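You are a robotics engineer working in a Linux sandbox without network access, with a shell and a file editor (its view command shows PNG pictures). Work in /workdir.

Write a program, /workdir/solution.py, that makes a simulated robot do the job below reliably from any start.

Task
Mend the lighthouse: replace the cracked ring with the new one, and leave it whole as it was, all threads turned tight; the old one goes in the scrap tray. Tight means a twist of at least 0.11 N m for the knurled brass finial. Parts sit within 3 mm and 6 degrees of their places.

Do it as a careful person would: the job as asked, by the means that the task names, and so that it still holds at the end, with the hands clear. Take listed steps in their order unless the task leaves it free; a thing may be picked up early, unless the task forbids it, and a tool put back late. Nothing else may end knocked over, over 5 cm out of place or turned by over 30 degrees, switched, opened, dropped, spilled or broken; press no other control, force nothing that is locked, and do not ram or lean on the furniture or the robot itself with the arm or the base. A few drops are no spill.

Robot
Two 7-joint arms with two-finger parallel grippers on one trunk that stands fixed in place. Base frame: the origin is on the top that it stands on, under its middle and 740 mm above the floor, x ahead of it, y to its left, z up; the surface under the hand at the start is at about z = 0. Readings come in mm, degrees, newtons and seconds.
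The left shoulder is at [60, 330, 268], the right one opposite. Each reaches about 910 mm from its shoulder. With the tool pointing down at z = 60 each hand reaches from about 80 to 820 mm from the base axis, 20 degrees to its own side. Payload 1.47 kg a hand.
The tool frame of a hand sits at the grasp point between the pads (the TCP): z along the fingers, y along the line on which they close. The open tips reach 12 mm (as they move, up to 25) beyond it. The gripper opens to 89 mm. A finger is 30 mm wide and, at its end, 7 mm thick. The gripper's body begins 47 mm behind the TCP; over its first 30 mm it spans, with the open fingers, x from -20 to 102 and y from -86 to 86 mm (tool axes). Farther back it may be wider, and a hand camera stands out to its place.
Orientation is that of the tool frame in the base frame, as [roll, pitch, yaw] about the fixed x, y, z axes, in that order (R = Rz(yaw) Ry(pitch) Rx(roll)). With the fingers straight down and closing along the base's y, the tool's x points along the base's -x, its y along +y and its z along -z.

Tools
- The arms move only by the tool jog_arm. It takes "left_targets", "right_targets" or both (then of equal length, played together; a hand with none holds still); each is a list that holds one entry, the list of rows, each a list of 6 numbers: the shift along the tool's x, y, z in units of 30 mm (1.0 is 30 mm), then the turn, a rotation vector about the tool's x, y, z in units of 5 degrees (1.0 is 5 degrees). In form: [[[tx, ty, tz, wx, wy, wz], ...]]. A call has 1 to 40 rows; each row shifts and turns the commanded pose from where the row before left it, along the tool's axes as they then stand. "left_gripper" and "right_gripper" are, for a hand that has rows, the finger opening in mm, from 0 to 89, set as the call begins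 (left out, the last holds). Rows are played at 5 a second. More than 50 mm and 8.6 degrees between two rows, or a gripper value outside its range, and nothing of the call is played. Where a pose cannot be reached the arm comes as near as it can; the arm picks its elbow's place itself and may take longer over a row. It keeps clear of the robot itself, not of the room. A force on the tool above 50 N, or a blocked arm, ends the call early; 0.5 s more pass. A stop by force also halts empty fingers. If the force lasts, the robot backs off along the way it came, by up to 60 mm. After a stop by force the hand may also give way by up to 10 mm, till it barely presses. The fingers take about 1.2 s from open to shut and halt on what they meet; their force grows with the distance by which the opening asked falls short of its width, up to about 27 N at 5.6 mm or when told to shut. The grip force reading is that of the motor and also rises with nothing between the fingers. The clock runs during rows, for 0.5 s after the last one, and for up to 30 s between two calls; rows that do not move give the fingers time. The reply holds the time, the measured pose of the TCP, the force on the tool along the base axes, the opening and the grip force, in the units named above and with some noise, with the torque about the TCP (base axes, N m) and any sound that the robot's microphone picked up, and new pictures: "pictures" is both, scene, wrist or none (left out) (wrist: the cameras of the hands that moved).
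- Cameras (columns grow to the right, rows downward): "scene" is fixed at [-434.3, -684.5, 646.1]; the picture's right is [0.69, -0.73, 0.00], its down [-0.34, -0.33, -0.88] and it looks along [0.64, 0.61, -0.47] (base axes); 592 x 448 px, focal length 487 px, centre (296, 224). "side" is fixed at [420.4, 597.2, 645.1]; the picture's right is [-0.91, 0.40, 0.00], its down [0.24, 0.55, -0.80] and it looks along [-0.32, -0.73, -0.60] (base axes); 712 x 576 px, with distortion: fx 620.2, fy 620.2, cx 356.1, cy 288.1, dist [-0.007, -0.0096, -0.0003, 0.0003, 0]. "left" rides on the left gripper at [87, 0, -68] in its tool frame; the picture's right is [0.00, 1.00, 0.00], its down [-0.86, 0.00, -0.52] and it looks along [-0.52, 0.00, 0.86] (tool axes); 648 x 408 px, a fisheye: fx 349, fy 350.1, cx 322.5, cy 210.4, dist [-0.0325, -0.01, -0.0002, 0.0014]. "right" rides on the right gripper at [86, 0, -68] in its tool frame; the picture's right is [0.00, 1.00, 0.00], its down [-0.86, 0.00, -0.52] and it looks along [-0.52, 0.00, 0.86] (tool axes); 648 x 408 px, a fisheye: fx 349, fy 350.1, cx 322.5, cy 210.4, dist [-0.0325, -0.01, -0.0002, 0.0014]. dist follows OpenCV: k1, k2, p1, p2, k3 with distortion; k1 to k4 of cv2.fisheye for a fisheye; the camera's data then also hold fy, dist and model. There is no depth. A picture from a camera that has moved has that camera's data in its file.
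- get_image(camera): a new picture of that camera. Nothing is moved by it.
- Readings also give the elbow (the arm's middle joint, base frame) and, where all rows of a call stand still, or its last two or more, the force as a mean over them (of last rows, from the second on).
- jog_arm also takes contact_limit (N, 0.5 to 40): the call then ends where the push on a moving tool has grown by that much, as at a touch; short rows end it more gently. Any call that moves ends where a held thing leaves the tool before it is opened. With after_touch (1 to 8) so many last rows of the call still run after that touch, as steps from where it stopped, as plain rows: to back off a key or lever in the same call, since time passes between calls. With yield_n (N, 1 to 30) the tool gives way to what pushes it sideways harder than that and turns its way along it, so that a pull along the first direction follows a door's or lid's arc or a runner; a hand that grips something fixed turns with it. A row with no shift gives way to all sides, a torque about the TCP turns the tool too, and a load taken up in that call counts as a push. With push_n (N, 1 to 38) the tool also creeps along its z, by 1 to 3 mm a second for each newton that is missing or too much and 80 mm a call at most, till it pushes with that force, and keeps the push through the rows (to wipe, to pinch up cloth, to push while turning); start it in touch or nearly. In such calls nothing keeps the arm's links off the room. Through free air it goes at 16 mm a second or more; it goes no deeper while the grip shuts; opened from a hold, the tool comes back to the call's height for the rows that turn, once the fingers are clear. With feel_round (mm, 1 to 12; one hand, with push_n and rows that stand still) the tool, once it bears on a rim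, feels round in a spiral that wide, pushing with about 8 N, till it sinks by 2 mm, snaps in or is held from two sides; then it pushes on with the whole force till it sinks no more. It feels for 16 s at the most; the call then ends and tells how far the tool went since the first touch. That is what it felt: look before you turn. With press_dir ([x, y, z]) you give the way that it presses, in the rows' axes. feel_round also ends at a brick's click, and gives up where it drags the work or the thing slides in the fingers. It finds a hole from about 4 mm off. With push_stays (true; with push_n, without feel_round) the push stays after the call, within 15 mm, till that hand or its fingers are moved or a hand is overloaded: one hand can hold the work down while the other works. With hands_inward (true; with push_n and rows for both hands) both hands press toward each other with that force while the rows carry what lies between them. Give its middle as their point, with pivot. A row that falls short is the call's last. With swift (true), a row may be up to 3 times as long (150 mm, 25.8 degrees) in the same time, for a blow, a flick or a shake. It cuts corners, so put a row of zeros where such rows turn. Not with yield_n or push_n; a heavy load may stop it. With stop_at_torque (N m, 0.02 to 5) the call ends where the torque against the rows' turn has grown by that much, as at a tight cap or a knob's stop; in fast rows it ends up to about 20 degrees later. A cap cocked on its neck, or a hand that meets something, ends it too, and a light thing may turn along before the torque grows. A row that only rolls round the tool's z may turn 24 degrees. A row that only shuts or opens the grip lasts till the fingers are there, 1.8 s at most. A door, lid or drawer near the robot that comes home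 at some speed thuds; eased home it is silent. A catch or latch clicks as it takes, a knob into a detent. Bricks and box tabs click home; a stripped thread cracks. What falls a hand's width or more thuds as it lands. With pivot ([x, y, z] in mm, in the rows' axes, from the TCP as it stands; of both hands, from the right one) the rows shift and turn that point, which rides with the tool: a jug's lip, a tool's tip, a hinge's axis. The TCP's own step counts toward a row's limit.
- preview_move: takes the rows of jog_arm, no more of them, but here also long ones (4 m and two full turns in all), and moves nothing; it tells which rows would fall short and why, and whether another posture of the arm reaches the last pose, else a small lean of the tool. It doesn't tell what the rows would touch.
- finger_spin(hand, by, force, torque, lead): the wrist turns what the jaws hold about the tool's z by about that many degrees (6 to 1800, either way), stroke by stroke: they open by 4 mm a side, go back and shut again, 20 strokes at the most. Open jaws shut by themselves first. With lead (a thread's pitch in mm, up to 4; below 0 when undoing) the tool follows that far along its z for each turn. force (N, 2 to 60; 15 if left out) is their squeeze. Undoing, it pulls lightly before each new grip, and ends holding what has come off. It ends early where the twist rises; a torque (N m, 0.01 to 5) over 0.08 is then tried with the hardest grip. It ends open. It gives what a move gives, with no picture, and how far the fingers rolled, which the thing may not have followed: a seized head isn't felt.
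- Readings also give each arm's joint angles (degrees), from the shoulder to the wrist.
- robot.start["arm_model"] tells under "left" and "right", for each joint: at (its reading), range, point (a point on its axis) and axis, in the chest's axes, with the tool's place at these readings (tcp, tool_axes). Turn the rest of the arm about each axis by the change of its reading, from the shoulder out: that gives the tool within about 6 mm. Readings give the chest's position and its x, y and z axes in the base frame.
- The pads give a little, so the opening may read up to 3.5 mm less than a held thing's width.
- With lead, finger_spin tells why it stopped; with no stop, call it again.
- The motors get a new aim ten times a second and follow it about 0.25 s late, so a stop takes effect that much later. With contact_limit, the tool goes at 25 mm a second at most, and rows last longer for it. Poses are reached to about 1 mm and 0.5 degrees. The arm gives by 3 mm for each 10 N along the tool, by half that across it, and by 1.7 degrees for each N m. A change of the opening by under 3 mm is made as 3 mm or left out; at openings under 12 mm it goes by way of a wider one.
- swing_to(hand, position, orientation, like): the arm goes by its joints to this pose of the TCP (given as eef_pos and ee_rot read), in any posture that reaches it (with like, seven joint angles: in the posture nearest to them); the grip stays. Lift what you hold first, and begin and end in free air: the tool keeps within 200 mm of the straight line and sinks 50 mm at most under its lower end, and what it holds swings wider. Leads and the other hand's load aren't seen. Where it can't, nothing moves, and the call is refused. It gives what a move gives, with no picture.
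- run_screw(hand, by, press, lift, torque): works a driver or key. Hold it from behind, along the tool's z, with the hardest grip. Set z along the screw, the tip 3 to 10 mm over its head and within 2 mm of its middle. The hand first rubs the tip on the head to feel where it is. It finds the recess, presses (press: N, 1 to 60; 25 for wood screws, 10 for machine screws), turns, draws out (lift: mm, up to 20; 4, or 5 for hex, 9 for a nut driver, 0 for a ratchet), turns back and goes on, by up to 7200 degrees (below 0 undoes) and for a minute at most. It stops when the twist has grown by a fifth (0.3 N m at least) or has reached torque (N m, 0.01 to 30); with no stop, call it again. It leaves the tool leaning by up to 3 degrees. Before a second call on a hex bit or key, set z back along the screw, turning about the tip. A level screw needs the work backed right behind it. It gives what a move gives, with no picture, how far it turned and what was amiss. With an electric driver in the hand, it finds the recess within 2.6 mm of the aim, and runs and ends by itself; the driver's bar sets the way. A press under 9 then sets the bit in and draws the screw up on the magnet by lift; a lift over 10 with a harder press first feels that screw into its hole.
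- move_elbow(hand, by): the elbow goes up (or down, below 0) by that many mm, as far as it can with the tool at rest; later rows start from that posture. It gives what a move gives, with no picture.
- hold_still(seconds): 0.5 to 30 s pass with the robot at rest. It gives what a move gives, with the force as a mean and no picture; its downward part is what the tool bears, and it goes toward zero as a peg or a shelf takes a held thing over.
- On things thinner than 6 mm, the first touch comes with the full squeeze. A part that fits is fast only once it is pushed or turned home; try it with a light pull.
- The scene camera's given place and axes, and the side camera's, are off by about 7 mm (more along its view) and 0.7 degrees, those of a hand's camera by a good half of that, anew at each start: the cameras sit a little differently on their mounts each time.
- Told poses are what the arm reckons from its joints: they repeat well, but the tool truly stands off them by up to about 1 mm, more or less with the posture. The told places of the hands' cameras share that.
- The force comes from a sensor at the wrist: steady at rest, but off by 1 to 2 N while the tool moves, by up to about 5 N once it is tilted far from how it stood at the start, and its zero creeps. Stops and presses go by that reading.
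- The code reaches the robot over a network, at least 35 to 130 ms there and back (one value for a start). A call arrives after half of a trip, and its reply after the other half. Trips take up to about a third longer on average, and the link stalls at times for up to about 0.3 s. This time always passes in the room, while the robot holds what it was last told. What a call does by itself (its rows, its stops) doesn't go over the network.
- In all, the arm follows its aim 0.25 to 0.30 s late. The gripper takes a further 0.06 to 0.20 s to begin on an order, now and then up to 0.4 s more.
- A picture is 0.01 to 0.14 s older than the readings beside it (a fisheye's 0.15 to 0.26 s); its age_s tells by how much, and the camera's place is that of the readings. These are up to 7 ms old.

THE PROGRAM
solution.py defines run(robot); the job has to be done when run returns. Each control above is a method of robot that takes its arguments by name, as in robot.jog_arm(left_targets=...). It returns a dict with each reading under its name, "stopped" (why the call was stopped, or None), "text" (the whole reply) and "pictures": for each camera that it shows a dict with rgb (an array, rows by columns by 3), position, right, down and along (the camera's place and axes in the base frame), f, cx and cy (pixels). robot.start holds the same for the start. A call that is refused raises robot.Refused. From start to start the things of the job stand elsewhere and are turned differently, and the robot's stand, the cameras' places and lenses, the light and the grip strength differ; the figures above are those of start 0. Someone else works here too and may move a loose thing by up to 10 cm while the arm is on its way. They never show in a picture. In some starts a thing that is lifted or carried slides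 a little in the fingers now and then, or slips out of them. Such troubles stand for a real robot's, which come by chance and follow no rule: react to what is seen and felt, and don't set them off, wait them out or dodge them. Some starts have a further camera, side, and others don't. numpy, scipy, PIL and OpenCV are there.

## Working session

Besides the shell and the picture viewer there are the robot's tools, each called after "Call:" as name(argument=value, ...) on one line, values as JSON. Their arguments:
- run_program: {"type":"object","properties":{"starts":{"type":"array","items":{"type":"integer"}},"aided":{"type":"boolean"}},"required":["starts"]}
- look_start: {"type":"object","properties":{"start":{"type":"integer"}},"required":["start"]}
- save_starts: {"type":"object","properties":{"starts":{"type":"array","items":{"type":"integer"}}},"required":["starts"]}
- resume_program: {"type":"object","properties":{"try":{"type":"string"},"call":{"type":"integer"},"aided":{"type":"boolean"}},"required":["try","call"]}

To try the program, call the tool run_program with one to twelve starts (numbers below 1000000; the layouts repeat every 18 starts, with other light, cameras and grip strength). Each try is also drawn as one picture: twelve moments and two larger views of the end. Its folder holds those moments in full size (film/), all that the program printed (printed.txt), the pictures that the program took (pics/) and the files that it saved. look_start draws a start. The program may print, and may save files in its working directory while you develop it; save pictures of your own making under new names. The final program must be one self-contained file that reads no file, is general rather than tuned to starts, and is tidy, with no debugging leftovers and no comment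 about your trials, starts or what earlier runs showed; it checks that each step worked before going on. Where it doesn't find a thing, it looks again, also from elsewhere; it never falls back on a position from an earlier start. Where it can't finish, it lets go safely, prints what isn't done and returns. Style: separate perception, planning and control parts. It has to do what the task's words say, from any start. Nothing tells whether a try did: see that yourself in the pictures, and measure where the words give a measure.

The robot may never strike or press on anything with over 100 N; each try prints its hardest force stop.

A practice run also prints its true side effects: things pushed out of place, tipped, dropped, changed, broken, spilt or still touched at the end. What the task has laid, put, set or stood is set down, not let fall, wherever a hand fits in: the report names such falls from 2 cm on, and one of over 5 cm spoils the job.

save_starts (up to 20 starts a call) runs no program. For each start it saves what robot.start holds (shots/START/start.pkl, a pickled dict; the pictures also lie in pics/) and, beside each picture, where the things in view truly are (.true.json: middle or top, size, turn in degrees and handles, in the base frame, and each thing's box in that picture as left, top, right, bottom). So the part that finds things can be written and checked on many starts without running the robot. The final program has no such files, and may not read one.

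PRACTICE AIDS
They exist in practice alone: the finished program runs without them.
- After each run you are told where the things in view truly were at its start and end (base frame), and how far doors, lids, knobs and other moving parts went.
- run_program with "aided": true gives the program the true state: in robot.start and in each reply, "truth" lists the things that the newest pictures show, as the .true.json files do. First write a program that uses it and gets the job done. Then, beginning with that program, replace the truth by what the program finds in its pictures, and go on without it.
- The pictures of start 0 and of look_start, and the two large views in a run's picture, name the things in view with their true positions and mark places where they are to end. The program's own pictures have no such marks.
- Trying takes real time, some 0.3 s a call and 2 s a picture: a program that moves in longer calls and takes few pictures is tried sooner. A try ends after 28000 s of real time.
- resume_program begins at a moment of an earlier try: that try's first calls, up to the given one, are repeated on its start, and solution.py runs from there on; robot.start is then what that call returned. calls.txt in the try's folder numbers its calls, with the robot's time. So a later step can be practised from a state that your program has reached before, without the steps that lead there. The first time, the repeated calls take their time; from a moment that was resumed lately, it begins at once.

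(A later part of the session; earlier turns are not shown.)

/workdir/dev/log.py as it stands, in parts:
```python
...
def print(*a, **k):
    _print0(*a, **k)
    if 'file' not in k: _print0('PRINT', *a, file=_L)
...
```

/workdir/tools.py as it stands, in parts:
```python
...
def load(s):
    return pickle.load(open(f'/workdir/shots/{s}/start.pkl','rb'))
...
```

```bash
cd /workdir && cat src/f_job.py; cat dev/log.py; cat build.sh lg.sh
```

```text
# ======================================================================================
# Control: the job
# ======================================================================================

SEEN, SURE = 0.35, 0.55       # agreements: enough where a thing is expected, and where it is not
ATTEMPTS = 8                  # for each step
WRINGING = ((0.09, 45), (0.125, 21), (0.15, 15), (0.15, 15))    # N m, and the turn within which each is due


class Job:
    """Does the steps in their order. Each step looks, acts and checks, and can be taken up again."""

    def __init__(self, robot):
        self.robot = robot
        self.arms = [Arm(robot, side) for side in SHOULDERS]
        self.scene = Scene()
        self.planner = Planner(self.scene, self.arms, self.can_do)
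        self.window_yaw = None    # of the cracked ring as it sat
        self.tight = False

    def steps(self):
        scene = self.scene
        return [(self.survey,)] \
            + [(self.bring, part, 'table') for part in reversed(scene.upper)] \
            + [(self.bring, scene.old, 'tray')] \
            + [(self.bring, part, 'rod') for part in [scene.new] + scene.upper] \
            + [(self.tighten,), (self.check_scrap,)]

    def attempt(self, step, *arguments):
        for _ in range(ATTEMPTS):
            try:
                return step(*arguments)
            except Trouble as trouble:
                print(f'Trying again: {trouble}.')
                self.back_off()
        raise Trouble('a step failed too often')

    def unfinished(self):
        scene = self.scene
        wanted = [(scene.old, 'tray', 'in the scrap tray')] \
            + [(part, 'rod', 'on the lighthouse') for part in [scene.new] + scene.upper]
        return [f'the {part.name} is not {words}' for part, where, words in wanted if part.where != where] \
            + ([] if self.tight else ['the finial has not been tightened'])

    # ---- moving about

    def rest(self, arm):
        if not arm.resting:
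            goal = Stance(arm.shoulder + at((340, 0.1 * arm.shoulder[1]), REST_HEIGHT), 0.0)
            routes = list(self.planner.routes(arm, goal))
            arm.go(next(filter(arm.reaches, routes), routes[0]))
            arm.resting = True

    def make_way_for(self, arm):
        for other in self.arms:
            if other is not arm:
                self.rest(other)

    def can_do(self, visit):
        self.make_way_for(visit.arm)
        stances = self.planner.route(visit.arm, visit.ready) + visit.stances()[1:]
        return visit.arm.reaches(stances + [stances[-1].at_height(max(LOW_WAY, visit.ready.point[2]))])

    def travel(self, visit, opening=None):
        self.make_way_for(visit.arm)
        self.planner.failed.append(visit)
        visit.arm.go(self.planner.route(visit.arm, visit.ready), opening)
        self.planner.failed.pop()

    def back_off(self):
        """Bring a hand that is in among things back to free air; it lets go of what it has not taken."""
        for arm in self.arms:
            if arm.way_out is not None:
                if arm.part is None:
                    arm.set_fingers(max(arm.opening + 12, 36))
                self.come_out(arm)

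    def come_out(self, arm):
        way_out, arm.way_out = arm.way_out, None
        if arm.part and gap(arm.origin, self.scene.rock.place) < 20:
            arm.relieve()
            if not arm.slide(way_out.point[2], 5.0):
                raise Trouble(f'the {arm.part.name} does not come off the rod')
        else:
            arm.go([replace(arm.stance, point=way_out.point)])

    # ---- looking

    def look(self, arm):
        """A new picture; the hold of a held part is read from it, and the part is then left out."""
        view = arm.look()
        if arm.part:
            hold, score = fit_held(view, arm.part.shape, arm.hold)
            if score > SEEN:
                arm.hold = hold
            view.hide(arm.part.shape, *arm.hold.pose(view.origin, view.frame))
        elif arm.origin[2] > 150:
            self.scene.table.add(view)
        return view

    def locate(self, view, thing, reach=16.0):
        """Renew the place of a thing from a picture that should show it; returns how far it has moved."""
        seen = fit_upright(view, thing.shape, thing.place, reach)
        moved = gap(seen.place, thing.place)
        if seen.score < (SEEN if moved < 3 else SURE):
            if cover(view, thing.shape, thing.place) > 0.7:
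                return 0.0
            thing.where = 'lost'
            raise Trouble(f'the {thing.name} is not where it was')
        thing.place = seen.place
        if thing is self.scene.tray:
            thing.yaw = seen.yaw
        return moved

    def find(self, thing, views=()):
        """Look from one place after another till two pictures from different sides agree on the thing."""
        around = [] if thing.place is None else [thing.place + 70 * heading(a) for a in (0, 120, 240)]
        spots = around + [at((300, y), 0) for y in (0, 260, -260, 520, -520)]
        views, hints = list(views), []
        taken = self.scene.blocks([thing] + ([] if thing.kind is None else [self.scene.tray]))
        for _ in range(16):
            while spots and not views:
                visit = self.planner.lookout(self.arms, spots.pop(0), HIGH_WAY)
                if visit:
                    self.travel(visit, None if visit.arm.part else 89)
                    views.append(self.look(visit.arm))
            if not views:
                break
            view = views.pop(0)
            for seen in search(view, thing.shape):
                if seen.score < SURE or min(block.distance(seen.place + 10 * UP) for block in taken) < 10:
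                    continue
                if any(gap(seen.place, place) < 35 and gap(view.position, eye) > 60 for place, eye in hints):
                    thing.where, thing.place = 'table', seen.place
                    thing.yaw = seen.yaw if thing.kind is None else thing.yaw
                    return
                hints.append((seen.place, view.position))
                spots.insert(0, seen.place + 60 * unit(at(seen.place - view.position, 0)))
        raise Trouble(f'the {thing.name} is nowhere to be seen')

    def survey(self):
        """Bring both hands to rest and find the lighthouse, the tray and the new ring."""
        scene = self.scene
        leftward = sum(arm.origin[1] for arm in self.arms) > 0
        for arm in self.arms if leftward else self.arms[::-1]:
            self.rest(arm)
        views = [self.look(arm) for arm in self.arms]
        for thing in (scene.rock, scene.tray, scene.new):
            if thing.where == 'lost':
                self.find(thing, views)
        visit = self.planner.lookout(self.arms, scene.rock.place, HIGH_WAY)
        if visit:
            self.travel(visit)
            self.locate(self.look(visit.arm), scene.rock, 30)

    def calibrate(self, arm):
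        """Find how the hand's camera sits on its mount, from four pictures of the lighthouse."""
        visit = self.planner.sweep([arm], +1)
        first = visit.ready.at_height(200)
        stances = [replace(first, az=first.az + visit.sweep / 2).at_height(310)] \
            + [replace(first, az=first.az + share * visit.sweep) for share in (0, 1, 0.5)]
        views = []
        for stance in stances:
            self.travel(replace(visit, ready=stance), 89)
            views.append(self.look(arm))
        stack = [part.kind for part in self.scene.stack()]
        self.scene.rock.where = 'lost'
        self.scene.rock.place = calibrate(views, self.scene.rock.place, stack[-2:] if FINIAL in stack else stack[-1:])
        self.scene.rock.where = 'table'

    def read_windows(self, ring):
        """The yaw of a ring's windows, from as many sides as it takes to be sure."""
        votes, sides = np.zeros(90), []
        arms = [arm for arm in self.arms if arm.camera.calibrated]
        for _ in range(4):
            place = self.scene.place_of(ring)
            visit = self.planner.lookout(arms, place, 185 if ring.where == 'rod' else 130, 35, sides)
            if visit is None:
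                break
            self.travel(visit, 89)
            view = self.look(visit.arm)
            self.locate(view, self.scene.rock if ring.where == 'rod' else ring)
            votes += window_votes(view, self.scene.place_of(ring))
            sides.append(visit.goal.az)
            if window_yaw(votes) is not None:
                return window_yaw(votes)
        print(f'The windows of the {ring.name} could not be made out.')
        return 0.0

    # ---- taking and putting

    def bring(self, part, where):
        """Get a part onto the table, into the tray or onto the rod, from wherever it is."""
        scene = self.scene
        for _ in range(6):
            if part.where == where:
                return
            arm = next((arm for arm in self.arms if arm.part is part), None)
            lost = [thing for thing in (scene.rock, scene.tray, part) if thing.where == 'lost']
            if lost:
                self.find(lost[0])
            elif arm is None:
                self.fetch(part, where)
            else:
                visit = None if where == 'table' else self.planner.put(arm, part, where)
                if visit is None:
                    self.set_down(self.planner.park(arm, part, hand_over=where != 'table'), 'table')
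                elif where == 'tray':
                    self.set_down(visit, where)
                else:
                    self.thread_on(visit)
        if part.where != where:
            raise Trouble(f'the {part.name} has not got to its place')

    def fetch(self, part, where):
        scene = self.scene
        if part is scene.old and self.window_yaw is None:
            self.window_yaw = self.read_windows(part)
        if part is scene.new:
            part.yaw = self.read_windows(part) - self.window_yaw
        visit = self.planner.pick(part, where)
        if not visit.arm.camera.calibrated:
            self.calibrate(visit.arm)
        self.take(visit, part)

    def sight(self, view, part):
        """Where a part that is about to be taken stands."""
        if part.where != 'rod':
            self.locate(view, part)
            return part.place
        self.locate(view, self.scene.rock)
        seen = fit_on_rod(view, part.shape, self.scene.rock.place, part.kind.seat)
        if seen.score < 0.25:
            part.where, part.place = 'lost', self.scene.rock.place
            raise Trouble(f'the {part.name} is not on the lighthouse')
        raised = seen.place[2] - part.kind.seat
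        return self.scene.seat(part) + (raised * UP if raised > 1.5 else 0)

    def take(self, visit, part):
        """Go down round a part, grip it and lift it clear."""
        arm, kind, usual = visit.arm, part.kind, Hold.usual(part.kind)
        self.travel(visit, kind.width + kind.spare)
        place = self.sight(self.look(arm), part)
        if gap(place, visit.place) > 25:
            raise Trouble(f'the {part.name} has been moved')
        visit = make_visit(arm, place, part.where, usual, visit.goal.az, visit.sweep)
        self.go_in(visit)
        if part.where != 'rod':
            self.locate(self.look(arm), part, 8)
            place = part.place
        if visit.sweep:
            hold = self.unscrew(visit)
        else:
            arm.trim(usual.stance(place, visit.goal.az))
            hold = Hold((place - arm.origin) @ arm.frame * [1, 0, 1], usual.tilt)
            arm.set_fingers(0)
            if not arm.grips(kind):
                raise Trouble(f'the fingers missed the {part.name}')
        arm.part, arm.hold, arm.taken_at = part, hold, arm.stance.az
        part.where = 'hand'
        self.come_out(arm)

    def go_in(self, visit):
        """From ready to the goal, slowly wherever the hand may touch something."""
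        arm = visit.arm
        arm.trim(visit.ready, 2.0)
        arm.way_out = visit.ready
        if arm.feel(visit.goal) and arm.origin[2] > visit.goal.point[2] + 2.5:
            self.planner.failed.append(visit)
            raise Trouble('the hand touched something on its way down')

    def let_go(self, arm, where, wider=14.0):
        """Open the fingers, note how the part now stands and come out."""
        part, arm.part = arm.part, None
        part.where, part.yaw = where, part.yaw + arm.stance.az - arm.taken_at
        part.place = arm.hold.pose(arm.origin, arm.frame)[0]
        arm.set_fingers(part.kind.width + wider)
        self.come_out(arm)

    def set_down(self, visit, where):
        """Stand the held part on the table or in the tray."""
        arm, part, scene, place = visit.arm, visit.arm.part, self.scene, visit.place
        self.travel(visit)
        view = self.look(arm)
        if where == 'tray':
            if self.locate(view, scene.tray, 24) > 30:
                raise Trouble('the tray has been moved')
            place = at(scene.tray.place, TRAY_FLOOR)
        elif shows_something(view, place, 50):
            scene.shunned.append(Block(place, 30, 30))
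            raise Trouble('the spot on the table is taken')
        visit = make_visit(arm, place, where, arm.hold, visit.goal.az)
        self.go_in(replace(visit, goal=visit.goal.shifted(7 * UP)))
        if not arm.feel(visit.goal.shifted(-8 * UP), 1.2, 2.5):
            raise Trouble(f'the {part.name} met nothing to stand on')
        arm.relieve()
        self.let_go(arm, where, 11 if where == 'tray' else 16)
        part.place = at(part.place, place[2])
        self.locate(self.look(arm), part)

    def thread_on(self, visit):
        """Lower the held part over the rod onto its seat; the finial is screwed down."""
        arm, part, scene = visit.arm, visit.arm.part, self.scene
        self.travel(visit)
        for nudge in [np.zeros(3)] * 2 + list(circle(2.0, n=6)):
            if not nudge.any():
                self.aim(arm, part, visit.goal.az)
            above = arm.hold.stance(at(scene.rock.place + nudge, ROD_TOP + 5), visit.goal.az)
            arm.way_out = above.shifted(19 * UP)
            arm.trim(above)
            arm.slide(above.point[2] - 17, 1.2)
            depth = ROD_TOP - arm.hold.pose(arm.origin, arm.frame)[0][2]
            if depth > (1.5 if visit.sweep else 8):
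                break
            self.come_out(arm)
        else:
            raise Trouble(f'the {part.name} does not go onto the rod')
        if visit.sweep:
            arm.part, part.where = None, 'rod'
            arm.roll(visit.sweep, THREAD_PITCH * visit.sweep / 360, stop_at_torque=0.1)
            arm.set_fingers(FINIAL.width + 13)
            self.come_out(arm)
            return
        seated = arm.hold.stance(scene.seat(part), visit.goal.az).point[2]
        if not (arm.slide(seated + 7, 5.0) and not arm.slide(seated - 6, 1.2) and arm.origin[2] < seated + 4):
            raise Trouble(f'the {part.name} does not come down on its seat')
        self.let_go(arm, 'rod', part.kind.spare)
        if self.sight(self.look(arm), part)[2] > part.kind.seat + 3:
            print(f'The {part.name} does not look seated.')

    def aim(self, arm, part, az):
        """Hover over the rod till a picture shows the held part upright above it."""
        for _ in range(3):
            self.locate(self.look(arm), self.scene.rock)
            ready = make_visit(arm, self.scene.seat(part), 'rod', arm.hold, az).ready
            if gap(ready.point, arm.origin) < 4 and abs(ready.tilt - arm.stance.tilt) < 3:
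                return
            arm.go([ready])

    def check_scrap(self):
        """See that the cracked ring still lies in the tray."""
        scene = self.scene
        self.bring(scene.old, 'tray')
        visit = self.planner.lookout(self.arms, scene.tray.place, LOW_WAY)
        if visit:
            self.travel(visit, 89)
            view = self.look(visit.arm)
            self.locate(view, scene.tray, 24)
            self.locate(view, scene.old, 24)

    # ---- the finial

    def roll_back(self, arm, goal):
        """Let go of the finial and bring the open hand round to where the next stroke begins."""
        if arm.opening < FINIAL.width + 8 or abs(goal.az - arm.stance.az) > 3:
            rise = goal.point[2] - arm.origin[2] + arm.push[2] / PUSH_STIFFNESS
            arm.roll(goal.az - arm.stance.az, rise, FINIAL.width + 12)
        arm.trim(goal, 1.1)

    def stroke(self, arm, angle, **settings):
        """Grip the finial and turn it, never pulling, which would turn the lighthouse along.

        Tells whether a stop ended the turn.
        """
        stopped = arm.roll(angle, min(0.0, THREAD_PITCH * angle / 360), 0, **settings)
        if not arm.grips(FINIAL):
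            arm.set_fingers(0)
        if not arm.grips(FINIAL):
            raise Trouble('the fingers missed the finial')
        return stopped

    def unscrew(self, visit):
        """Undo the finial stroke by stroke till it can be lifted; returns its hold."""
        arm, usual = visit.arm, Hold.usual(FINIAL)
        lead = THREAD_PITCH * visit.sweep / 360
        for z in visit.place[2] + np.arange(0, 9.5, lead):
            self.roll_back(arm, usual.stance(at(visit.place, min(z, THREAD_START)), visit.goal.az))
            self.stroke(arm, visit.sweep)
            if z + lead > THREAD_START - 0.1:
                arm.relieve()
                hold = Hold((at(visit.place, THREAD_START) - arm.origin) @ arm.frame * [1, 0, 1], 0.0)
                if arm.slide(arm.origin[2] + 7, 1.0):
                    return hold
        raise Trouble('the finial does not come off')

    def tighten(self):
        """Run the finial down its thread till it bears, then turn it tight."""
        scene, finial = self.scene, self.scene.finial
        self.bring(finial, 'rod')
        if scene.rock.where == 'lost':
            self.find(scene.rock)
        visit = self.planner.sweep([arm for arm in self.arms if arm.camera.calibrated], -1)
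        arm = visit.arm
        self.travel(visit, FINIAL.width + 12)
        self.sight(self.look(arm), finial)
        visit = make_visit(arm, scene.seat(finial) - UP, 'rod', Hold.usual(FINIAL), visit.goal.az, visit.sweep)
        self.go_in(visit)
        twist = turns = 0.0
        while turns < 8 and not twist:
            self.roll_back(arm, visit.goal)
            bears = self.stroke(arm, visit.sweep, stop_at_torque=0.06)
            turns += max(visit.goal.az - arm.stance.az, 45) / 360
            if bears:
                twist = self.wring(arm, visit.goal)
        arm.set_fingers(FINIAL.width + 12)
        self.come_out(arm)
        if self.sight(self.look(arm), finial)[2] > FINIAL.seat + 2.5:
            raise Trouble('the finial has not come down on the roof')
        if twist <= TIGHT:
            raise Trouble('the finial does not get tight')
        print(f'The finial bore a twist of {twist} N m.')
        self.tight = True

    def wring(self, arm, goal):
        """Turn the finial on slowly against rising torques; returns the greatest that it bore."""
        borne = 0.0
        for torque, angle in WRINGING:
            self.roll_back(arm, goal)
            if not self.stroke(arm, -angle, step=1.5, stop_at_torque=torque):
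                return borne
            borne = torque
        # The hand springs back after a stop, so the last turn has none.
        self.roll_back(arm, goal)
        self.stroke(arm, -10, step=2.5)
        return borne

    def wind_up(self):
        """Set down whatever a hand still holds and bring both hands clear."""
        for arm in self.arms:
            try:
                self.back_off()
                if arm.part:
                    self.attempt(self.bring, arm.part, 'table')
                self.rest(arm)
            except (Trouble, self.robot.Refused) as trouble:
                print(f'The {arm.side} hand could not be brought to rest: {trouble}.')


def run(robot):
    job = Job(robot)
    try:
        for step in job.steps():
            job.attempt(*step)
    except (Trouble, robot.Refused) as trouble:
        print(f'Giving up: {trouble}.')
    job.wind_up()
    missing = job.unfinished()
    print('Not done: ' + '; '.join(missing) + '.' if missing else 'The lighthouse is mended.')


# ---------------- dev logging ----------------
import pickle, sys, time, traceback
_L = open('log.txt', 'w', buffering=1); _S = {'n': 0, 'truth': {}, 'job': None}
np.set_printoptions(suppress=True, precision=1, linewidth=200)
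_TN = {'red': ('new ring', 'cracked ring'), 'dark': ('railed gallery',), 'green': ('lighthouse roof',), 'blue': ('lighthouse rock',), 'grey': ('mayak scrap',)}
def _log(*a): print(*a, file=_L)
def _who(k=2): return '<'.join(f.name for f in traceback.extract_stack()[::-1][k:k + 4] if not f.name.startswith('_') and f.name not in ('attempt', 'do', 'run'))
def _true(shape, near):
    names = _TN.get(shape.colour) or (('lighthouse lantern',) if shape.framed else ('knurled brass finial',))
    out = []
    for n in names:
        t = _S['truth'].get(n)
        if t:
            p = np.array(t.get('centre', t.get('top')), float)
            p[2] = 0 if shape.colour in ('blue', 'grey') else p[2] - shape.height / 2
            out.append((np.linalg.norm(p - near), p, t))
    return min(out, key=lambda o: o[0])[1:] if out else (None, None)
class _Robot:
    def __init__(s, r): s._r = r; s.start = r.start; s.Refused = r.Refused; s.n = 0
    def __getattr__(s, name):
        f = getattr(s._r, name)
        def call(**k):
            r = f(**k); s.n += 1
            if name == 'get_image':
                _S['truth'] = {t['name']: t for t in r.get('truth') or []}; _S['pic'] = r['pictures'][k['camera']]
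            elif name == 'preview_move':
                if 'fall short' in r['text']: _log(s.n, '  preview no:', r['text'].replace('\n', ' ')[:150])
            elif name != 'hold_still' or 'look' not in _who():
                h = 'left' if 'left_targets' in k else 'right' if 'right_targets' in k else _S.get('h'); _S['h'] = h
                extra = [l for l in r['text'].split('\n') if not l.startswith(('left', 'right', 'chest', 't:', 'truth'))]
                _log(s.n, r['t'], h[0], _who(), r[h + '_eef_pos'], r[h + '_ee_rot'], 'F', r[h + '_contact_force'], 'T', r[h + '_ft_torque'][2], 'op', r[h + '_opening'], r[h + '_finger_force'], 'J7', r[h + '_joint angles'][6], (r['stopped'] or '')[:70], *[e[:110] for e in extra if 'sound' in e or 'thud' in e or 'hear' in e or 'micro' in e])
            return r
        return call
_look0 = Arm.look
def _look(self):
    v = _look0(self); c = self.camera
    pic = dict(_S['pic']); pic['rgb'] = cv2.imencode('.png', v.rgb)[1]
    pickle.dump(dict(pic=pic, pose=(v.origin, v.told_frame), opening=self.opening, truth=list(_S['truth'].values()), tag=_who(), side=self.side, cam=(c.place, c.axes, c.lean, c.tint), part=self.part and self.part.name, hold=self.part and (self.hold.offset, self.hold.tilt)), open(f"shot_{_S['n']:03d}.pkl", 'wb'))
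    _log('PIC', _S['n'], _who()); _S['n'] += 1
    return v
Arm.look = _look
_fu0, _fh0, _wy0 = fit_upright, fit_held, window_yaw
def fit_upright(view, shape, near, *a, **k):
    s = _fu0(view, shape, near, *a, **k)
    if sys._getframe(1).f_code.co_name != 'search' or s.score > 0.5:
        p, t = _true(shape, s.place)
        _log('   fit', shape.colour, s.place, f'{s.score:.2f} moved {gap(s.place, near):.1f}', '' if p is None else f"err {s.place - p} tilt {t.get('tilt')} yaw {t.get('yaw')}")
    return s
def fit_held(view, shape, last):
    h, s = _fh0(view, shape, last)
    o = h.pose(view.origin, view.frame)[0]; p, t = _true(shape, o)
    _log('   held', shape.colour, h.offset, f'{h.tilt:.1f} score {s:.2f} change', h.offset - last.offset, '' if p is None else f"err {(o - p) @ view.frame} tilt {t.get('tilt')} yaw {t.get('yaw')}")
    return h, s
def window_yaw(votes):
    y = _wy0(votes); _log('   windows', y, votes.max().round(3), votes[abs(wrap(np.arange(90) - np.argmax(votes), 90)) > 15].max().round(3)); return y
_fr0 = fit_on_rod
def fit_on_rod(view, shape, foot, lowest):
    s = _fr0(view, shape, foot, lowest); p, t = _true(shape, s.place)
    _log('   onrod', shape.colour, s.place, f'{s.score:.2f}', '' if p is None else f"err {s.place - p} tilt {t.get('tilt')} yaw {t.get('yaw')}")
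    return s
RESUME = None
_steps0 = Job.steps
class _P(pickle.Pickler):
    def persistent_id(s, o):
        if isinstance(o, _Robot): return 'robot'
        if isinstance(o, type) and globals().get(o.__name__) is o: return o.__name__
        if isinstance(o, (Kind, Shape)): return next((n for n in ('RING', 'GALLERY', 'LANTERN', 'ROOF', 'FINIAL', 'SEA', 'TRAY') if globals()[n] is o), None) or next(n + '.shape' for n in ('RING', 'GALLERY', 'LANTERN', 'ROOF', 'FINIAL') if globals()[n].shape is o)
        if isinstance(o, dict) and 'text' in o: return 'reply'
def _steps(self):
    first = 0
    if RESUME:
        u = pickle.Unpickler(open(f'/workdir/runs/{RESUME[0]}/state_{RESUME[1]:02d}.pkl', 'rb'))
        u.persistent_load = lambda k: self.robot if k == 'robot' else self.robot.start if k == 'reply' else eval(k)
        self.__dict__.update(u.load()); self.planner = Planner(self.scene, self.arms, self.can_do); first = RESUME[1]
    for k, step in list(enumerate(_steps0(self)))[first:]:
        _log('STEP', k, step[0].__name__, *[getattr(a, 'name', a) for a in step[1:]], 'after call', self.robot.n)
        _P(open(f'state_{k:02d}.pkl', 'wb')).dump({a: b for a, b in self.__dict__.items() if a not in ('planner', 'robot')})
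        yield step
Job.steps = _steps
_run0, _print0 = run, print
def print(*a, **k):
    _print0(*a, **k)
    if 'file' not in k: _print0('PRINT', *a, file=_L)
def run(robot):
    t = time.time(); r = _Robot(robot)
    if RESUME: r.start = dict(robot.hold_still(seconds=0.5), pictures={h: robot.get_image(camera=h)['pictures'][h] for h in SHOULDERS})
    try: _run0(r)
    finally: print('calls', r.n, 'pics', _S['n'], 'real', round(time.time() - t))
#!/bin/bash
cd /workdir
python3 - "$@" <<'P'
import glob,sys
s='\n\n\n'.join(open(f).read().strip('\n') for f in sorted(glob.glob('src/[a-z]_*.py')))+'\n'
for extra in sys.argv[1:]: s+=open(f'dev/{extra}.py').read()
open('solution.py','w').write(s)
compile(s,'solution.py','exec')
print(len(s.split('\n')),'lines')
P
#!/bin/bash
# compact log: lg.sh RUN [from] [to]
awk -v a=${2:-0} -v b=${3:-99999} '$1 ~ /^[0-9]+$/ {n=$1} n>=a && n<=b' /workdir/runs/$1/log.txt | sed -e 's/stopped in row \([0-9]*\) ([a-z ]*): the force on the tool changed.*/STOP\1/' -e 's/stopped in row \([0-9]*\) ([a-z ]*): /STOP\1 /' -e 's/ J7 [-0-9.]*//' -e 's/\[-\?1[78][0-9.]*, \([-0-9.]*, [-0-9.]*\)\] F/[\1] F/' -e 's/, /,/g' -e 's/<\(fetch\|bring\)//g' | cut -c1-${W:-175}
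```

```bash
cd /workdir && ls runs | tail -20; cat dev/q.py; cat tools.py; cat runs/023_start0/printed.txt; W=230 ./lg.sh 023_start0 | grep -n "STEP\|PRINT" | head -40
```

```text
016_start2
016_start6
017_start6
018_start6
019_start6
020_start6
021_start6
022_start6
023_start0
023_start1
023_start10
023_start11
023_start12
023_start13
023_start2
023_start4
023_start5
023_start7
023_start8
023_start9
import sys,time; sys.path.insert(0,'/workdir')
import glob
for f in sorted(glob.glob('/workdir/src/[a-c]_*.py')): exec(open(f).read())
from tools import shots, truth, sheet, load
np.set_printoptions(suppress=True,precision=2,linewidth=200)
def cam(d): return Camera(d['pic'],*d['pose'])
def mk(d,c=None): return View(d['pic']['rgb'],c or cam(d),*d['pose'],d['opening'])
def tru(d): return {t['name']:t for t in d['truth']}
NAMES={'new ring':RING,'cracked ring':RING,'railed gallery':GALLERY,'lighthouse lantern':LANTERN,'lighthouse roof':ROOF,'knurled brass finial':FINIAL}
def draw(v,shape,o,f,img=None,k=3):
    if img is None: img=cv2.resize(v.rgb,None,fx=k,fy=k,interpolation=cv2.INTER_CUBIC)
    t=outline(v,shape,o,f,True)
    for p in v.project(o+t.points@f.T): cv2.circle(img,tuple(np.int32(np.round((p+.5)*k-.5))),1,(255,0,255),-1)
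    return img
def crop(v,img,P,w=110,k=3):
    x,y=np.int32(v.project(P)); img=cv2.copyMakeBorder(img,w*k,w*k,w*k,w*k,0)
    return img[y*k:(y+2*w)*k,x*k:(x+2*w)*k]
def paint(v):
    out=np.zeros(v.rgb.shape,np.float32)
    for c,col in dict(red=(255,0,0),yellow=(255,255,0),green=(0,255,0),blue=(0,80,255),dark=(200,0,255),grey=(0,160,160)).items(): out+=v.mask(c)[...,None]*col
    out+=v.table()[...,None]*[150,150,130]
    out+=(1-v.clear)[...,None]*[60,30,30]
    return np.uint8(np.clip(out,0,255))
import pickle
def shot(run,n):
    d=pickle.load(open(f'/workdir/runs/{run}/shot_{n:03d}.pkl','rb'))
    d['pic']['rgb']=cv2.imdecode(d['pic']['rgb'],1)
    c=cam(d); c.place,c.axes,c.lean,c.tint=d['cam']
    return d,mk(d,c)
import pickle, json, glob, numpy as np, cv2
def load(s):
    return pickle.load(open(f'/workdir/shots/{s}/start.pkl','rb'))
def truth(s):
    T={}
    for f in glob.glob(f'/workdir/shots/{s}/pics/*.true.json'):
        for t in json.load(open(f))['things']:
            T[t['name']]=t
    return T
def shots(run):
    return [pickle.load(open(f,'rb')) for f in sorted(glob.glob(f'/workdir/runs/{run}/shot_*.pkl'))]
def sheet(ims,cols,name,scale=1.0,labels=None):
    ims=[np.ascontiguousarray(i[:,:,::-1]) for i in ims]
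    H=max(i.shape[0] for i in ims);W=max(i.shape[1] for i in ims)
    out=[]
    for k,i in enumerate(ims):
        i=cv2.copyMakeBorder(i,0,H-i.shape[0],0,W-i.shape[1],0)
        i=cv2.resize(i,None,fx=scale,fy=scale,interpolation=cv2.INTER_CUBIC if scale>1 else cv2.INTER_AREA)
        if labels: cv2.putText(i,str(labels[k]),(4,16),0,0.55,(0,255,0),1)
        out.append(i)
    while len(out)%cols: out.append(np.zeros_like(out[0]))
    cv2.imwrite('/workdir/v/'+name+'.png',np.vstack([np.hstack(out[i:i+cols]) for i in range(0,len(out),cols)]))
def proj(pic,P):
    P=np.asarray(P,float); d=P-pic['position']
    x=d@pic['right'];y=d@pic['down'];z=d@pic['along']
    fy=pic.get('fy',pic['f'])
    if pic.get('model')=='fisheye':
        r=np.hypot(x,y);th=np.arctan2(r,z);k=pic['dist'];t2=th*th
        s=th*(1+t2*(k[0]+t2*(k[1]+t2*(k[2]+t2*k[3]))))/np.maximum(r,1e-9)
        return np.stack([pic['cx']+pic['f']*x*s,pic['cy']+fy*y*s],-1)
    a=x/z;b=y/z
    if 'dist' in pic:
        k=pic['dist'];r2=a*a+b*b;g=1+r2*(k[0]+r2*(k[1]+r2*k[4]))
        a,b=a*g+2*k[2]*a*b+k[3]*(r2+2*a*a),b*g+k[2]*(r2+2*b*b)+2*k[3]*a*b
    return np.stack([pic['cx']+pic['f']*a,pic['cy']+fy*b],-1)
def sample(pic,P):
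    uv=proj(pic,P).astype(np.float32)
    return cv2.remap(pic['rgb'],uv[...,0],uv[...,1],cv2.INTER_CUBIC)
Trying again: the right arm fell short.
Trying again: the new ring is not where it was.
Trying again: the new ring is not where it was.
Trying again: the new ring is not where it was.
Trying again: the new ring is not where it was.
Trying again: the new ring is not where it was.
Trying again: the new ring is not where it was.
Trying again: the new ring is not where it was.
Trying again: the new ring is not where it was.
Giving up: a step failed too often.
Not done: the new ring is not on the lighthouse; the gallery is not on the lighthouse; the lantern is not on the lighthouse; the roof is not on the lighthouse; the finial is not on the lighthouse; the finial has not been tightened.
calls 375 pics 70 real 625
1:STEP 0 survey after call 0
18:STEP 1 bring finial table after call 16
84:STEP 2 bring roof table after call 83
105:STEP 3 bring lantern table after call 104
124:STEP 4 bring gallery table after call 123
139:PRINT Trying again: the right arm fell short.
152:STEP 5 bring cracked ring tray after call 151
179:STEP 6 bring new ring rod after call 177
191:PRINT Trying again: the new ring is not where it was.
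213:PRINT Trying again: the new ring is not where it was.
235:PRINT Trying again: the new ring is not where it was.
257:PRINT Trying again: the new ring is not where it was.
279:PRINT Trying again: the new ring is not where it was.
301:PRINT Trying again: the new ring is not where it was.
323:PRINT Trying again: the new ring is not where it was.
345:PRINT Trying again: the new ring is not where it was.
348:PRINT Giving up: a step failed too often.
350:PRINT Not done: the new ring is not on the lighthouse; the gallery is not on the lighthouse; the lantern is not on the lighthouse; the roof is not on the lighthouse; the finial is not on the lighthouse; the finial has not been tig
351:PRINT calls 375 pics 70 real 625
```

```bash
cd /workdir && python3 -c "
import pickle,json
s=pickle.load(open('shots/10/start.pkl','rb'))
print(s.keys())
print(json.dumps(s['arm_model'],indent=0).replace('\n',' '))
for i in range(18):
    s=pickle.load(open(f'shots/{i}/start.pkl','rb'))
    print(i,s['left_eef_pos'],s['left_joint angles'],s['left_elbow'],'|',s['right_eef_pos'],s['right_joint angles'],s['right_elbow'], list(s['pictures']))
"
```

```text
dict_keys(['stopped', 'text', 't', 'left_eef_pos', 'left_ee_rot', 'left_contact_force', 'left_ft_torque', 'left_opening', 'left_finger_force', 'left_joint angles', 'left_elbow', 'right_eef_pos', 'right_ee_rot', 'right_contact_force', 'right_ft_torque', 'right_opening', 'right_finger_force', 'right_joint angles', 'right_elbow', 'chest position', 'chest axes', 'pictures', 'arm_model'])
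{ "left": { "at": [ -49.22, -38.61, 24.9, 124.84, 15.21, 91.04, 150.95 ], "range": [ [ -175.0, 175.0 ], [ -116.0, 118.0 ], [ -175.0, 175.0 ], [ -3.0, 181.0 ], [ -175.0, 175.0 ], [ -95.0, 178.0 ], [ -175.0, 175.0 ] ], "point": [ [ 60.0, 330.0, 0.0 ], [ 60.0, 330.0, 0.0 ], [ -59.4, 191.6, 229.0 ], [ -18.4, 205.3, 258.7 ], [ 289.8, 352.9, 339.7 ], [ 289.8, 352.9, 339.7 ], [ 356.3, 389.7, 242.7 ] ], "axis": [ [ 0.0, 0.0, -1.0 ], [ -0.7573, 0.6531, 0.0 ], [ 0.4075, 0.4725, -0.7815 ], [ -0.472, 0.8416, 0.2627 ], [ -0.8745, -0.4848, -0.0181 ], [ -0.4849, 0.8746, 0.0004 ], [ 0.0002, -0.0003, 1.0 ] ], "slides": [ false, false, false, false, false, false, false ], "tcp": [ 356.3, 389.8, 92.9 ], "tool_axes": [ [ -1.0, 0.0008, 0.0002 ], [ 0.0008, 1.0, 0.0003 ], [ -0.0002, 0.0003, -1.0 ] ] }, "right": { "at": [ 44.0, 4.05, 4.72, 91.51, -0.4, 84.39, -131.19 ], "range": [ [ -175.0, 175.0 ], [ -116.0, 118.0 ], [ -175.0, 175.0 ], [ -3.0, 181.0 ], [ -175.0, 175.0 ], [ -95.0, 178.0 ], [ -175.0, 175.0 ] ], "point": [ [ 60.0, -330.0, 0.0 ], [ 60.0, -330.0, 0.0 ], [ 74.9, -315.6, 292.3 ], [ 109.4, -276.2, 288.6 ], [ 339.5, -14.6, 332.6 ], [ 339.5, -14.6, 332.6 ], [ 389.8, 42.5, 235.7 ] ], "axis": [ [ 0.0, 0.0, 1.0 ], [ -0.6947, 0.7193, 0.0 ], [ 0.0509, 0.0491, 0.9975 ], [ -0.7514, 0.6598, 0.0058 ], [ 0.6563, 0.7482, -0.0967 ], [ -0.7518, 0.6594, -0.0011 ], [ 0.0014, 0.0, -1.0 ] ], "slides": [ false, false, false, false, false, false, false ], "tcp": [ 390.0, 42.5, 85.9 ], "tool_axes": [ [ -1.0, 0.001, -0.0014 ], [ 0.001, 1.0, 0.0 ], [ 0.0014, 0.0, -1.0 ] ] } }
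0 [315.6, -54.7, 381.8] [51.1, -2.3, 5.2, 94.2, 0.2, 88.1, -123.9] [82.0, 294.9, 563.1] | [358.4, -407.1, 317.3] [-51.8, -38.9, 26.6, 132.0, 16.5, 84.0, 147.8] [-12.9, -200.0, 526.1] ['scene', 'right', 'left', 'side']
1 [496.8, -6.5, 338.3] [25.6, 15.5, 14.7, 79.8, -3.9, 85.1, -139.8] [169.0, 263.0, 537.0] | [408.3, -415.6, 376.5] [-62.5, -29.3, 35.3, 113.8, 16.4, 90.8, 149.4] [37.9, -221.9, 545.0] ['scene', 'right', 'left', 'side']
2 [462.0, 466.5, 343.6] [-49.8, -12.0, 27.5, 109.2, 5.6, 81.6, 156.4] [69.0, 302.9, 564.1] | [462.7, 18.7, 339.8] [32.5, 11.2, 9.7, 84.9, -1.9, 84.0, -137.7] [146.2, -265.1, 545.0] ['scene', 'right', 'left', 'side']
3 [359.3, 155.4, 328.1] [55.0, -27.6, -19.2, 125.0, -8.9, 81.4, -140.8] [21.0, 415.2, 551.0] | [354.0, -166.9, 342.6] [62.8, -31.2, -24.9, 123.8, -12.6, 85.2, -137.7] [29.0, -439.0, 543.0] ['scene', 'right', 'left', 'side']
4 [366.2, 138.6, 327.7] [40.6, -23.0, -6.9, 122.9, -2.7, 80.0, -145.3] [13.1, 378.1, 558.1] | [351.8, -172.2, 359.9] [63.0, -31.8, -24.7, 121.2, -12.8, 88.2, -137.9] [28.0, -440.9, 542.0] ['scene', 'right', 'left', 'side']
5 [382.9, 82.7, 393.2] [36.9, -12.5, 0.4, 103.0, 0.1, 89.6, -142.6] [50.0, 336.9, 565.1] | [353.6, -298.8, 320.3] [68.5, -53.0, -38.8, 131.4, -30.1, 94.0, -139.6] [14.0, -536.9, 476.8] ['scene', 'right', 'left', 'side']
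6 [386.3, 472.2, 325.5] [-63.1, -28.8, 30.7, 123.7, 14.4, 81.9, 142.3] [37.9, 227.0, 546.9] | [318.0, 41.6, 414.6] [49.1, -2.7, 5.8, 89.2, 0.3, 93.3, -124.9] [81.0, -298.0, 562.9] ['scene', 'right', 'left', 'side']
7 [365.4, 140.2, 409.0] [66.4, -23.6, -25.4, 107.4, -9.9, 94.1, -137.8] [51.0, 406.9, 555.0] | [350.5, -175.1, 326.1] [61.2, -33.0, -24.6, 127.7, -13.2, 83.0, -138.1] [21.9, -445.0, 540.0] ['scene', 'right', 'left', 'side']
8 [371.0, 427.9, 381.4] [-48.0, -31.2, 21.2, 118.0, 10.8, 91.3, 150.7] [1.1, 236.1, 543.9] | [463.0, 6.8, 333.0] [31.6, 9.5, 9.2, 88.3, -1.6, 82.4, -139.0] [140.1, -271.0, 548.9] ['scene', 'right', 'left', 'side']
9 [390.4, 33.5, 324.5] [37.1, -6.9, 4.5, 108.6, 0.5, 78.3, -138.5] [71.1, 316.9, 565.1] | [392.8, -245.2, 315.4] [74.7, -40.9, -43.2, 126.3, -26.7, 86.4, -138.8] [52.1, -497.1, 514.9] ['scene', 'right', 'left', 'side']
10 [356.5, 390.1, 361.0] [-49.2, -38.6, 24.9, 124.8, 15.2, 91.0, 151.0] [-17.9, 204.9, 526.9] | [390.0, 42.4, 353.8] [44.0, 4.1, 4.7, 91.5, -0.4, 84.4, -131.2] [109.0, -276.0, 557.1] ['scene', 'right', 'left', 'side']
11 [374.6, 114.4, 414.6] [49.5, -16.8, -12.0, 103.0, -3.5, 93.4, -142.2] [44.9, 364.0, 563.0] | [349.5, -176.6, 343.9] [61.9, -33.1, -24.6, 124.8, -13.1, 85.9, -138.1] [22.9, -445.9, 539.8] ['scene', 'right', 'left', 'side']
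12 [387.8, 52.2, 327.8] [33.1, -9.8, 6.5, 111.0, 1.1, 78.6, -140.7] [57.9, 323.8, 566.1] | [338.6, -197.1, 371.2] [63.4, -36.7, -25.0, 122.0, -14.6, 92.0, -137.6] [18.1, -461.9, 531.0] ['scene', 'right', 'left', 'side']
13 [352.8, 170.6, 398.4] [66.2, -30.3, -25.8, 113.5, -12.7, 94.1, -137.3] [37.9, 437.0, 545.0] | [353.7, -167.9, 409.6] [64.6, -28.7, -24.5, 110.9, -11.6, 95.4, -138.3] [37.0, -429.0, 548.0] ['scene', 'right', 'left', 'side']
14 [388.4, 47.9, 321.3] [36.0, -9.0, 4.2, 111.4, 0.7, 77.6, -139.9] [62.0, 323.0, 566.0] | [347.8, -305.2, 370.0] [66.5, -50.1, -34.7, 123.4, -26.4, 100.0, -142.4] [8.9, -523.0, 489.0] ['scene', 'right', 'left', 'side']
15 [461.5, 31.0, 385.6] [22.4, 6.2, 15.5, 83.9, -1.6, 90.2, -142.2] [130.0, 286.1, 554.0] | [349.6, -302.9, 385.5] [74.2, -52.3, -36.4, 119.6, -29.0, 104.4, -138.0] [34.0, -537.0, 481.2] ['scene', 'right', 'left', 'side']
16 [353.8, 168.0, 322.8] [61.7, -31.6, -24.8, 127.4, -12.9, 82.0, -138.0] [26.0, 439.8, 542.9] | [357.1, -159.7, 387.1] [65.4, -28.6, -25.4, 114.5, -11.8, 91.7, -137.6] [39.0, -429.0, 548.1] ['scene', 'right', 'left', 'side']
17 [365.6, 141.5, 351.4] [46.5, -23.5, -11.6, 119.2, -4.6, 83.9, -143.6] [20.0, 388.0, 557.0] | [370.5, -127.0, 335.1] [56.9, -22.4, -19.1, 120.0, -7.3, 81.3, -139.7] [38.9, -394.0, 558.1] ['scene', 'right', 'left', 'side']
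```

```bash
cd /workdir && ls runs/023_start10 | grep -v "shot_\|state_"; head -c 1200 runs/023_start10/calls.txt; echo; W=250 ./lg.sh 023_start10 | grep -n "STEP\|PRINT" | head -40
```

```text
calls.txt
film
film.png
log.txt
pics
printed.txt
solution.py
1 0.1 s preview_move
2 6.0 s jog_arm
3 6.1 s preview_move
4 12.0 s jog_arm
5 13.1 s hold_still
6 13.2 s get_image
7 14.4 s hold_still
8 14.6 s get_image
9 16.3 s preview_move
10 18.3 s jog_arm
11 19.4 s hold_still
12 19.6 s get_image
13 20.0 s preview_move
14 20.3 s preview_move
15 21.6 s jog_arm
16 22.7 s hold_still
17 22.8 s get_image
18 26.3 s jog_arm
19 27.4 s hold_still
20 27.6 s get_image
21 33.5 s jog_arm
22 34.6 s hold_still
23 34.7 s get_image
24 38.3 s jog_arm
25 39.4 s hold_still
26 39.5 s get_image
27 43.5 s jog_arm
28 44.6 s hold_still
29 44.7 s get_image
30 47.3 s jog_arm
31 51.2 s jog_arm
32 55.3 s jog_arm
33 59.1 s jog_arm
34 62.7 s jog_arm
35 66.6 s jog_arm
36 70.0 s jog_arm
37 73.9 s jog_arm
38 77.9 s jog_arm
39 81.8 s jog_arm
40 85.4 s jog_arm
41 89.2 s jog_arm
42 92.9 s jog_arm
43 96.7 s jog_arm
44 100.3 s jog_arm
45 101.6 s jog_arm
46 105.4 s jog_arm
47 109.5 s jog_arm
48 113.4 s jog_arm
49 117.3 s jog_arm
50 118.5 s jog_arm
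51 122.2 s jog_arm
52 126.2 s jog_arm
53 130.1 s jog_arm
54 134.1 s jog_arm
55 138.0 s jog_arm
56 139.1 s hold_still
57 140.3 s jog_arm
58 141.4 s jog_arm
59 142.5 s hold_still
60 143.7 s jog_arm
61 144.8 s hold_still
62 148.5 s jog_arm
63 
1:STEP 0 survey after call 0
18:STEP 1 bring finial table after call 12
83:STEP 2 bring roof table after call 78
106:STEP 3 bring lantern table after call 101
125:STEP 4 bring gallery table after call 120
146:STEP 5 bring cracked ring tray after call 141
162:PRINT Trying again: the left arm was stopped on its way.
176:STEP 6 bring new ring rod after call 170
192:PRINT Trying again: the left arm was stopped on its way.
194:PRINT Trying again: the left arm was stopped on its way.
196:PRINT Trying again: the left arm was stopped on its way.
198:PRINT Trying again: the left arm was stopped on its way.
204:PRINT Trying again: the left arm was stopped on its way.
212:PRINT Trying again: the left arm was stopped on its way.
216:PRINT Trying again: the left arm was stopped on its way.
218:PRINT Trying again: the left arm was stopped on its way.
219:PRINT Giving up: a step failed too often.
221:PRINT Trying again: the left arm was stopped on its way.
223:PRINT Trying again: the left arm was stopped on its way.
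225:PRINT Trying again: the left arm was stopped on its way.
227:PRINT Trying again: the left arm was stopped on its way.
239:PRINT Not done: the new ring is not on the lighthouse; the gallery is not on the lighthouse; the lantern is not on the lighthouse; the roof is not on the lighthouse; the finial is not on the lighthouse; the finial has not been tightened.
240:PRINT calls 232 pics 30 real 538
```

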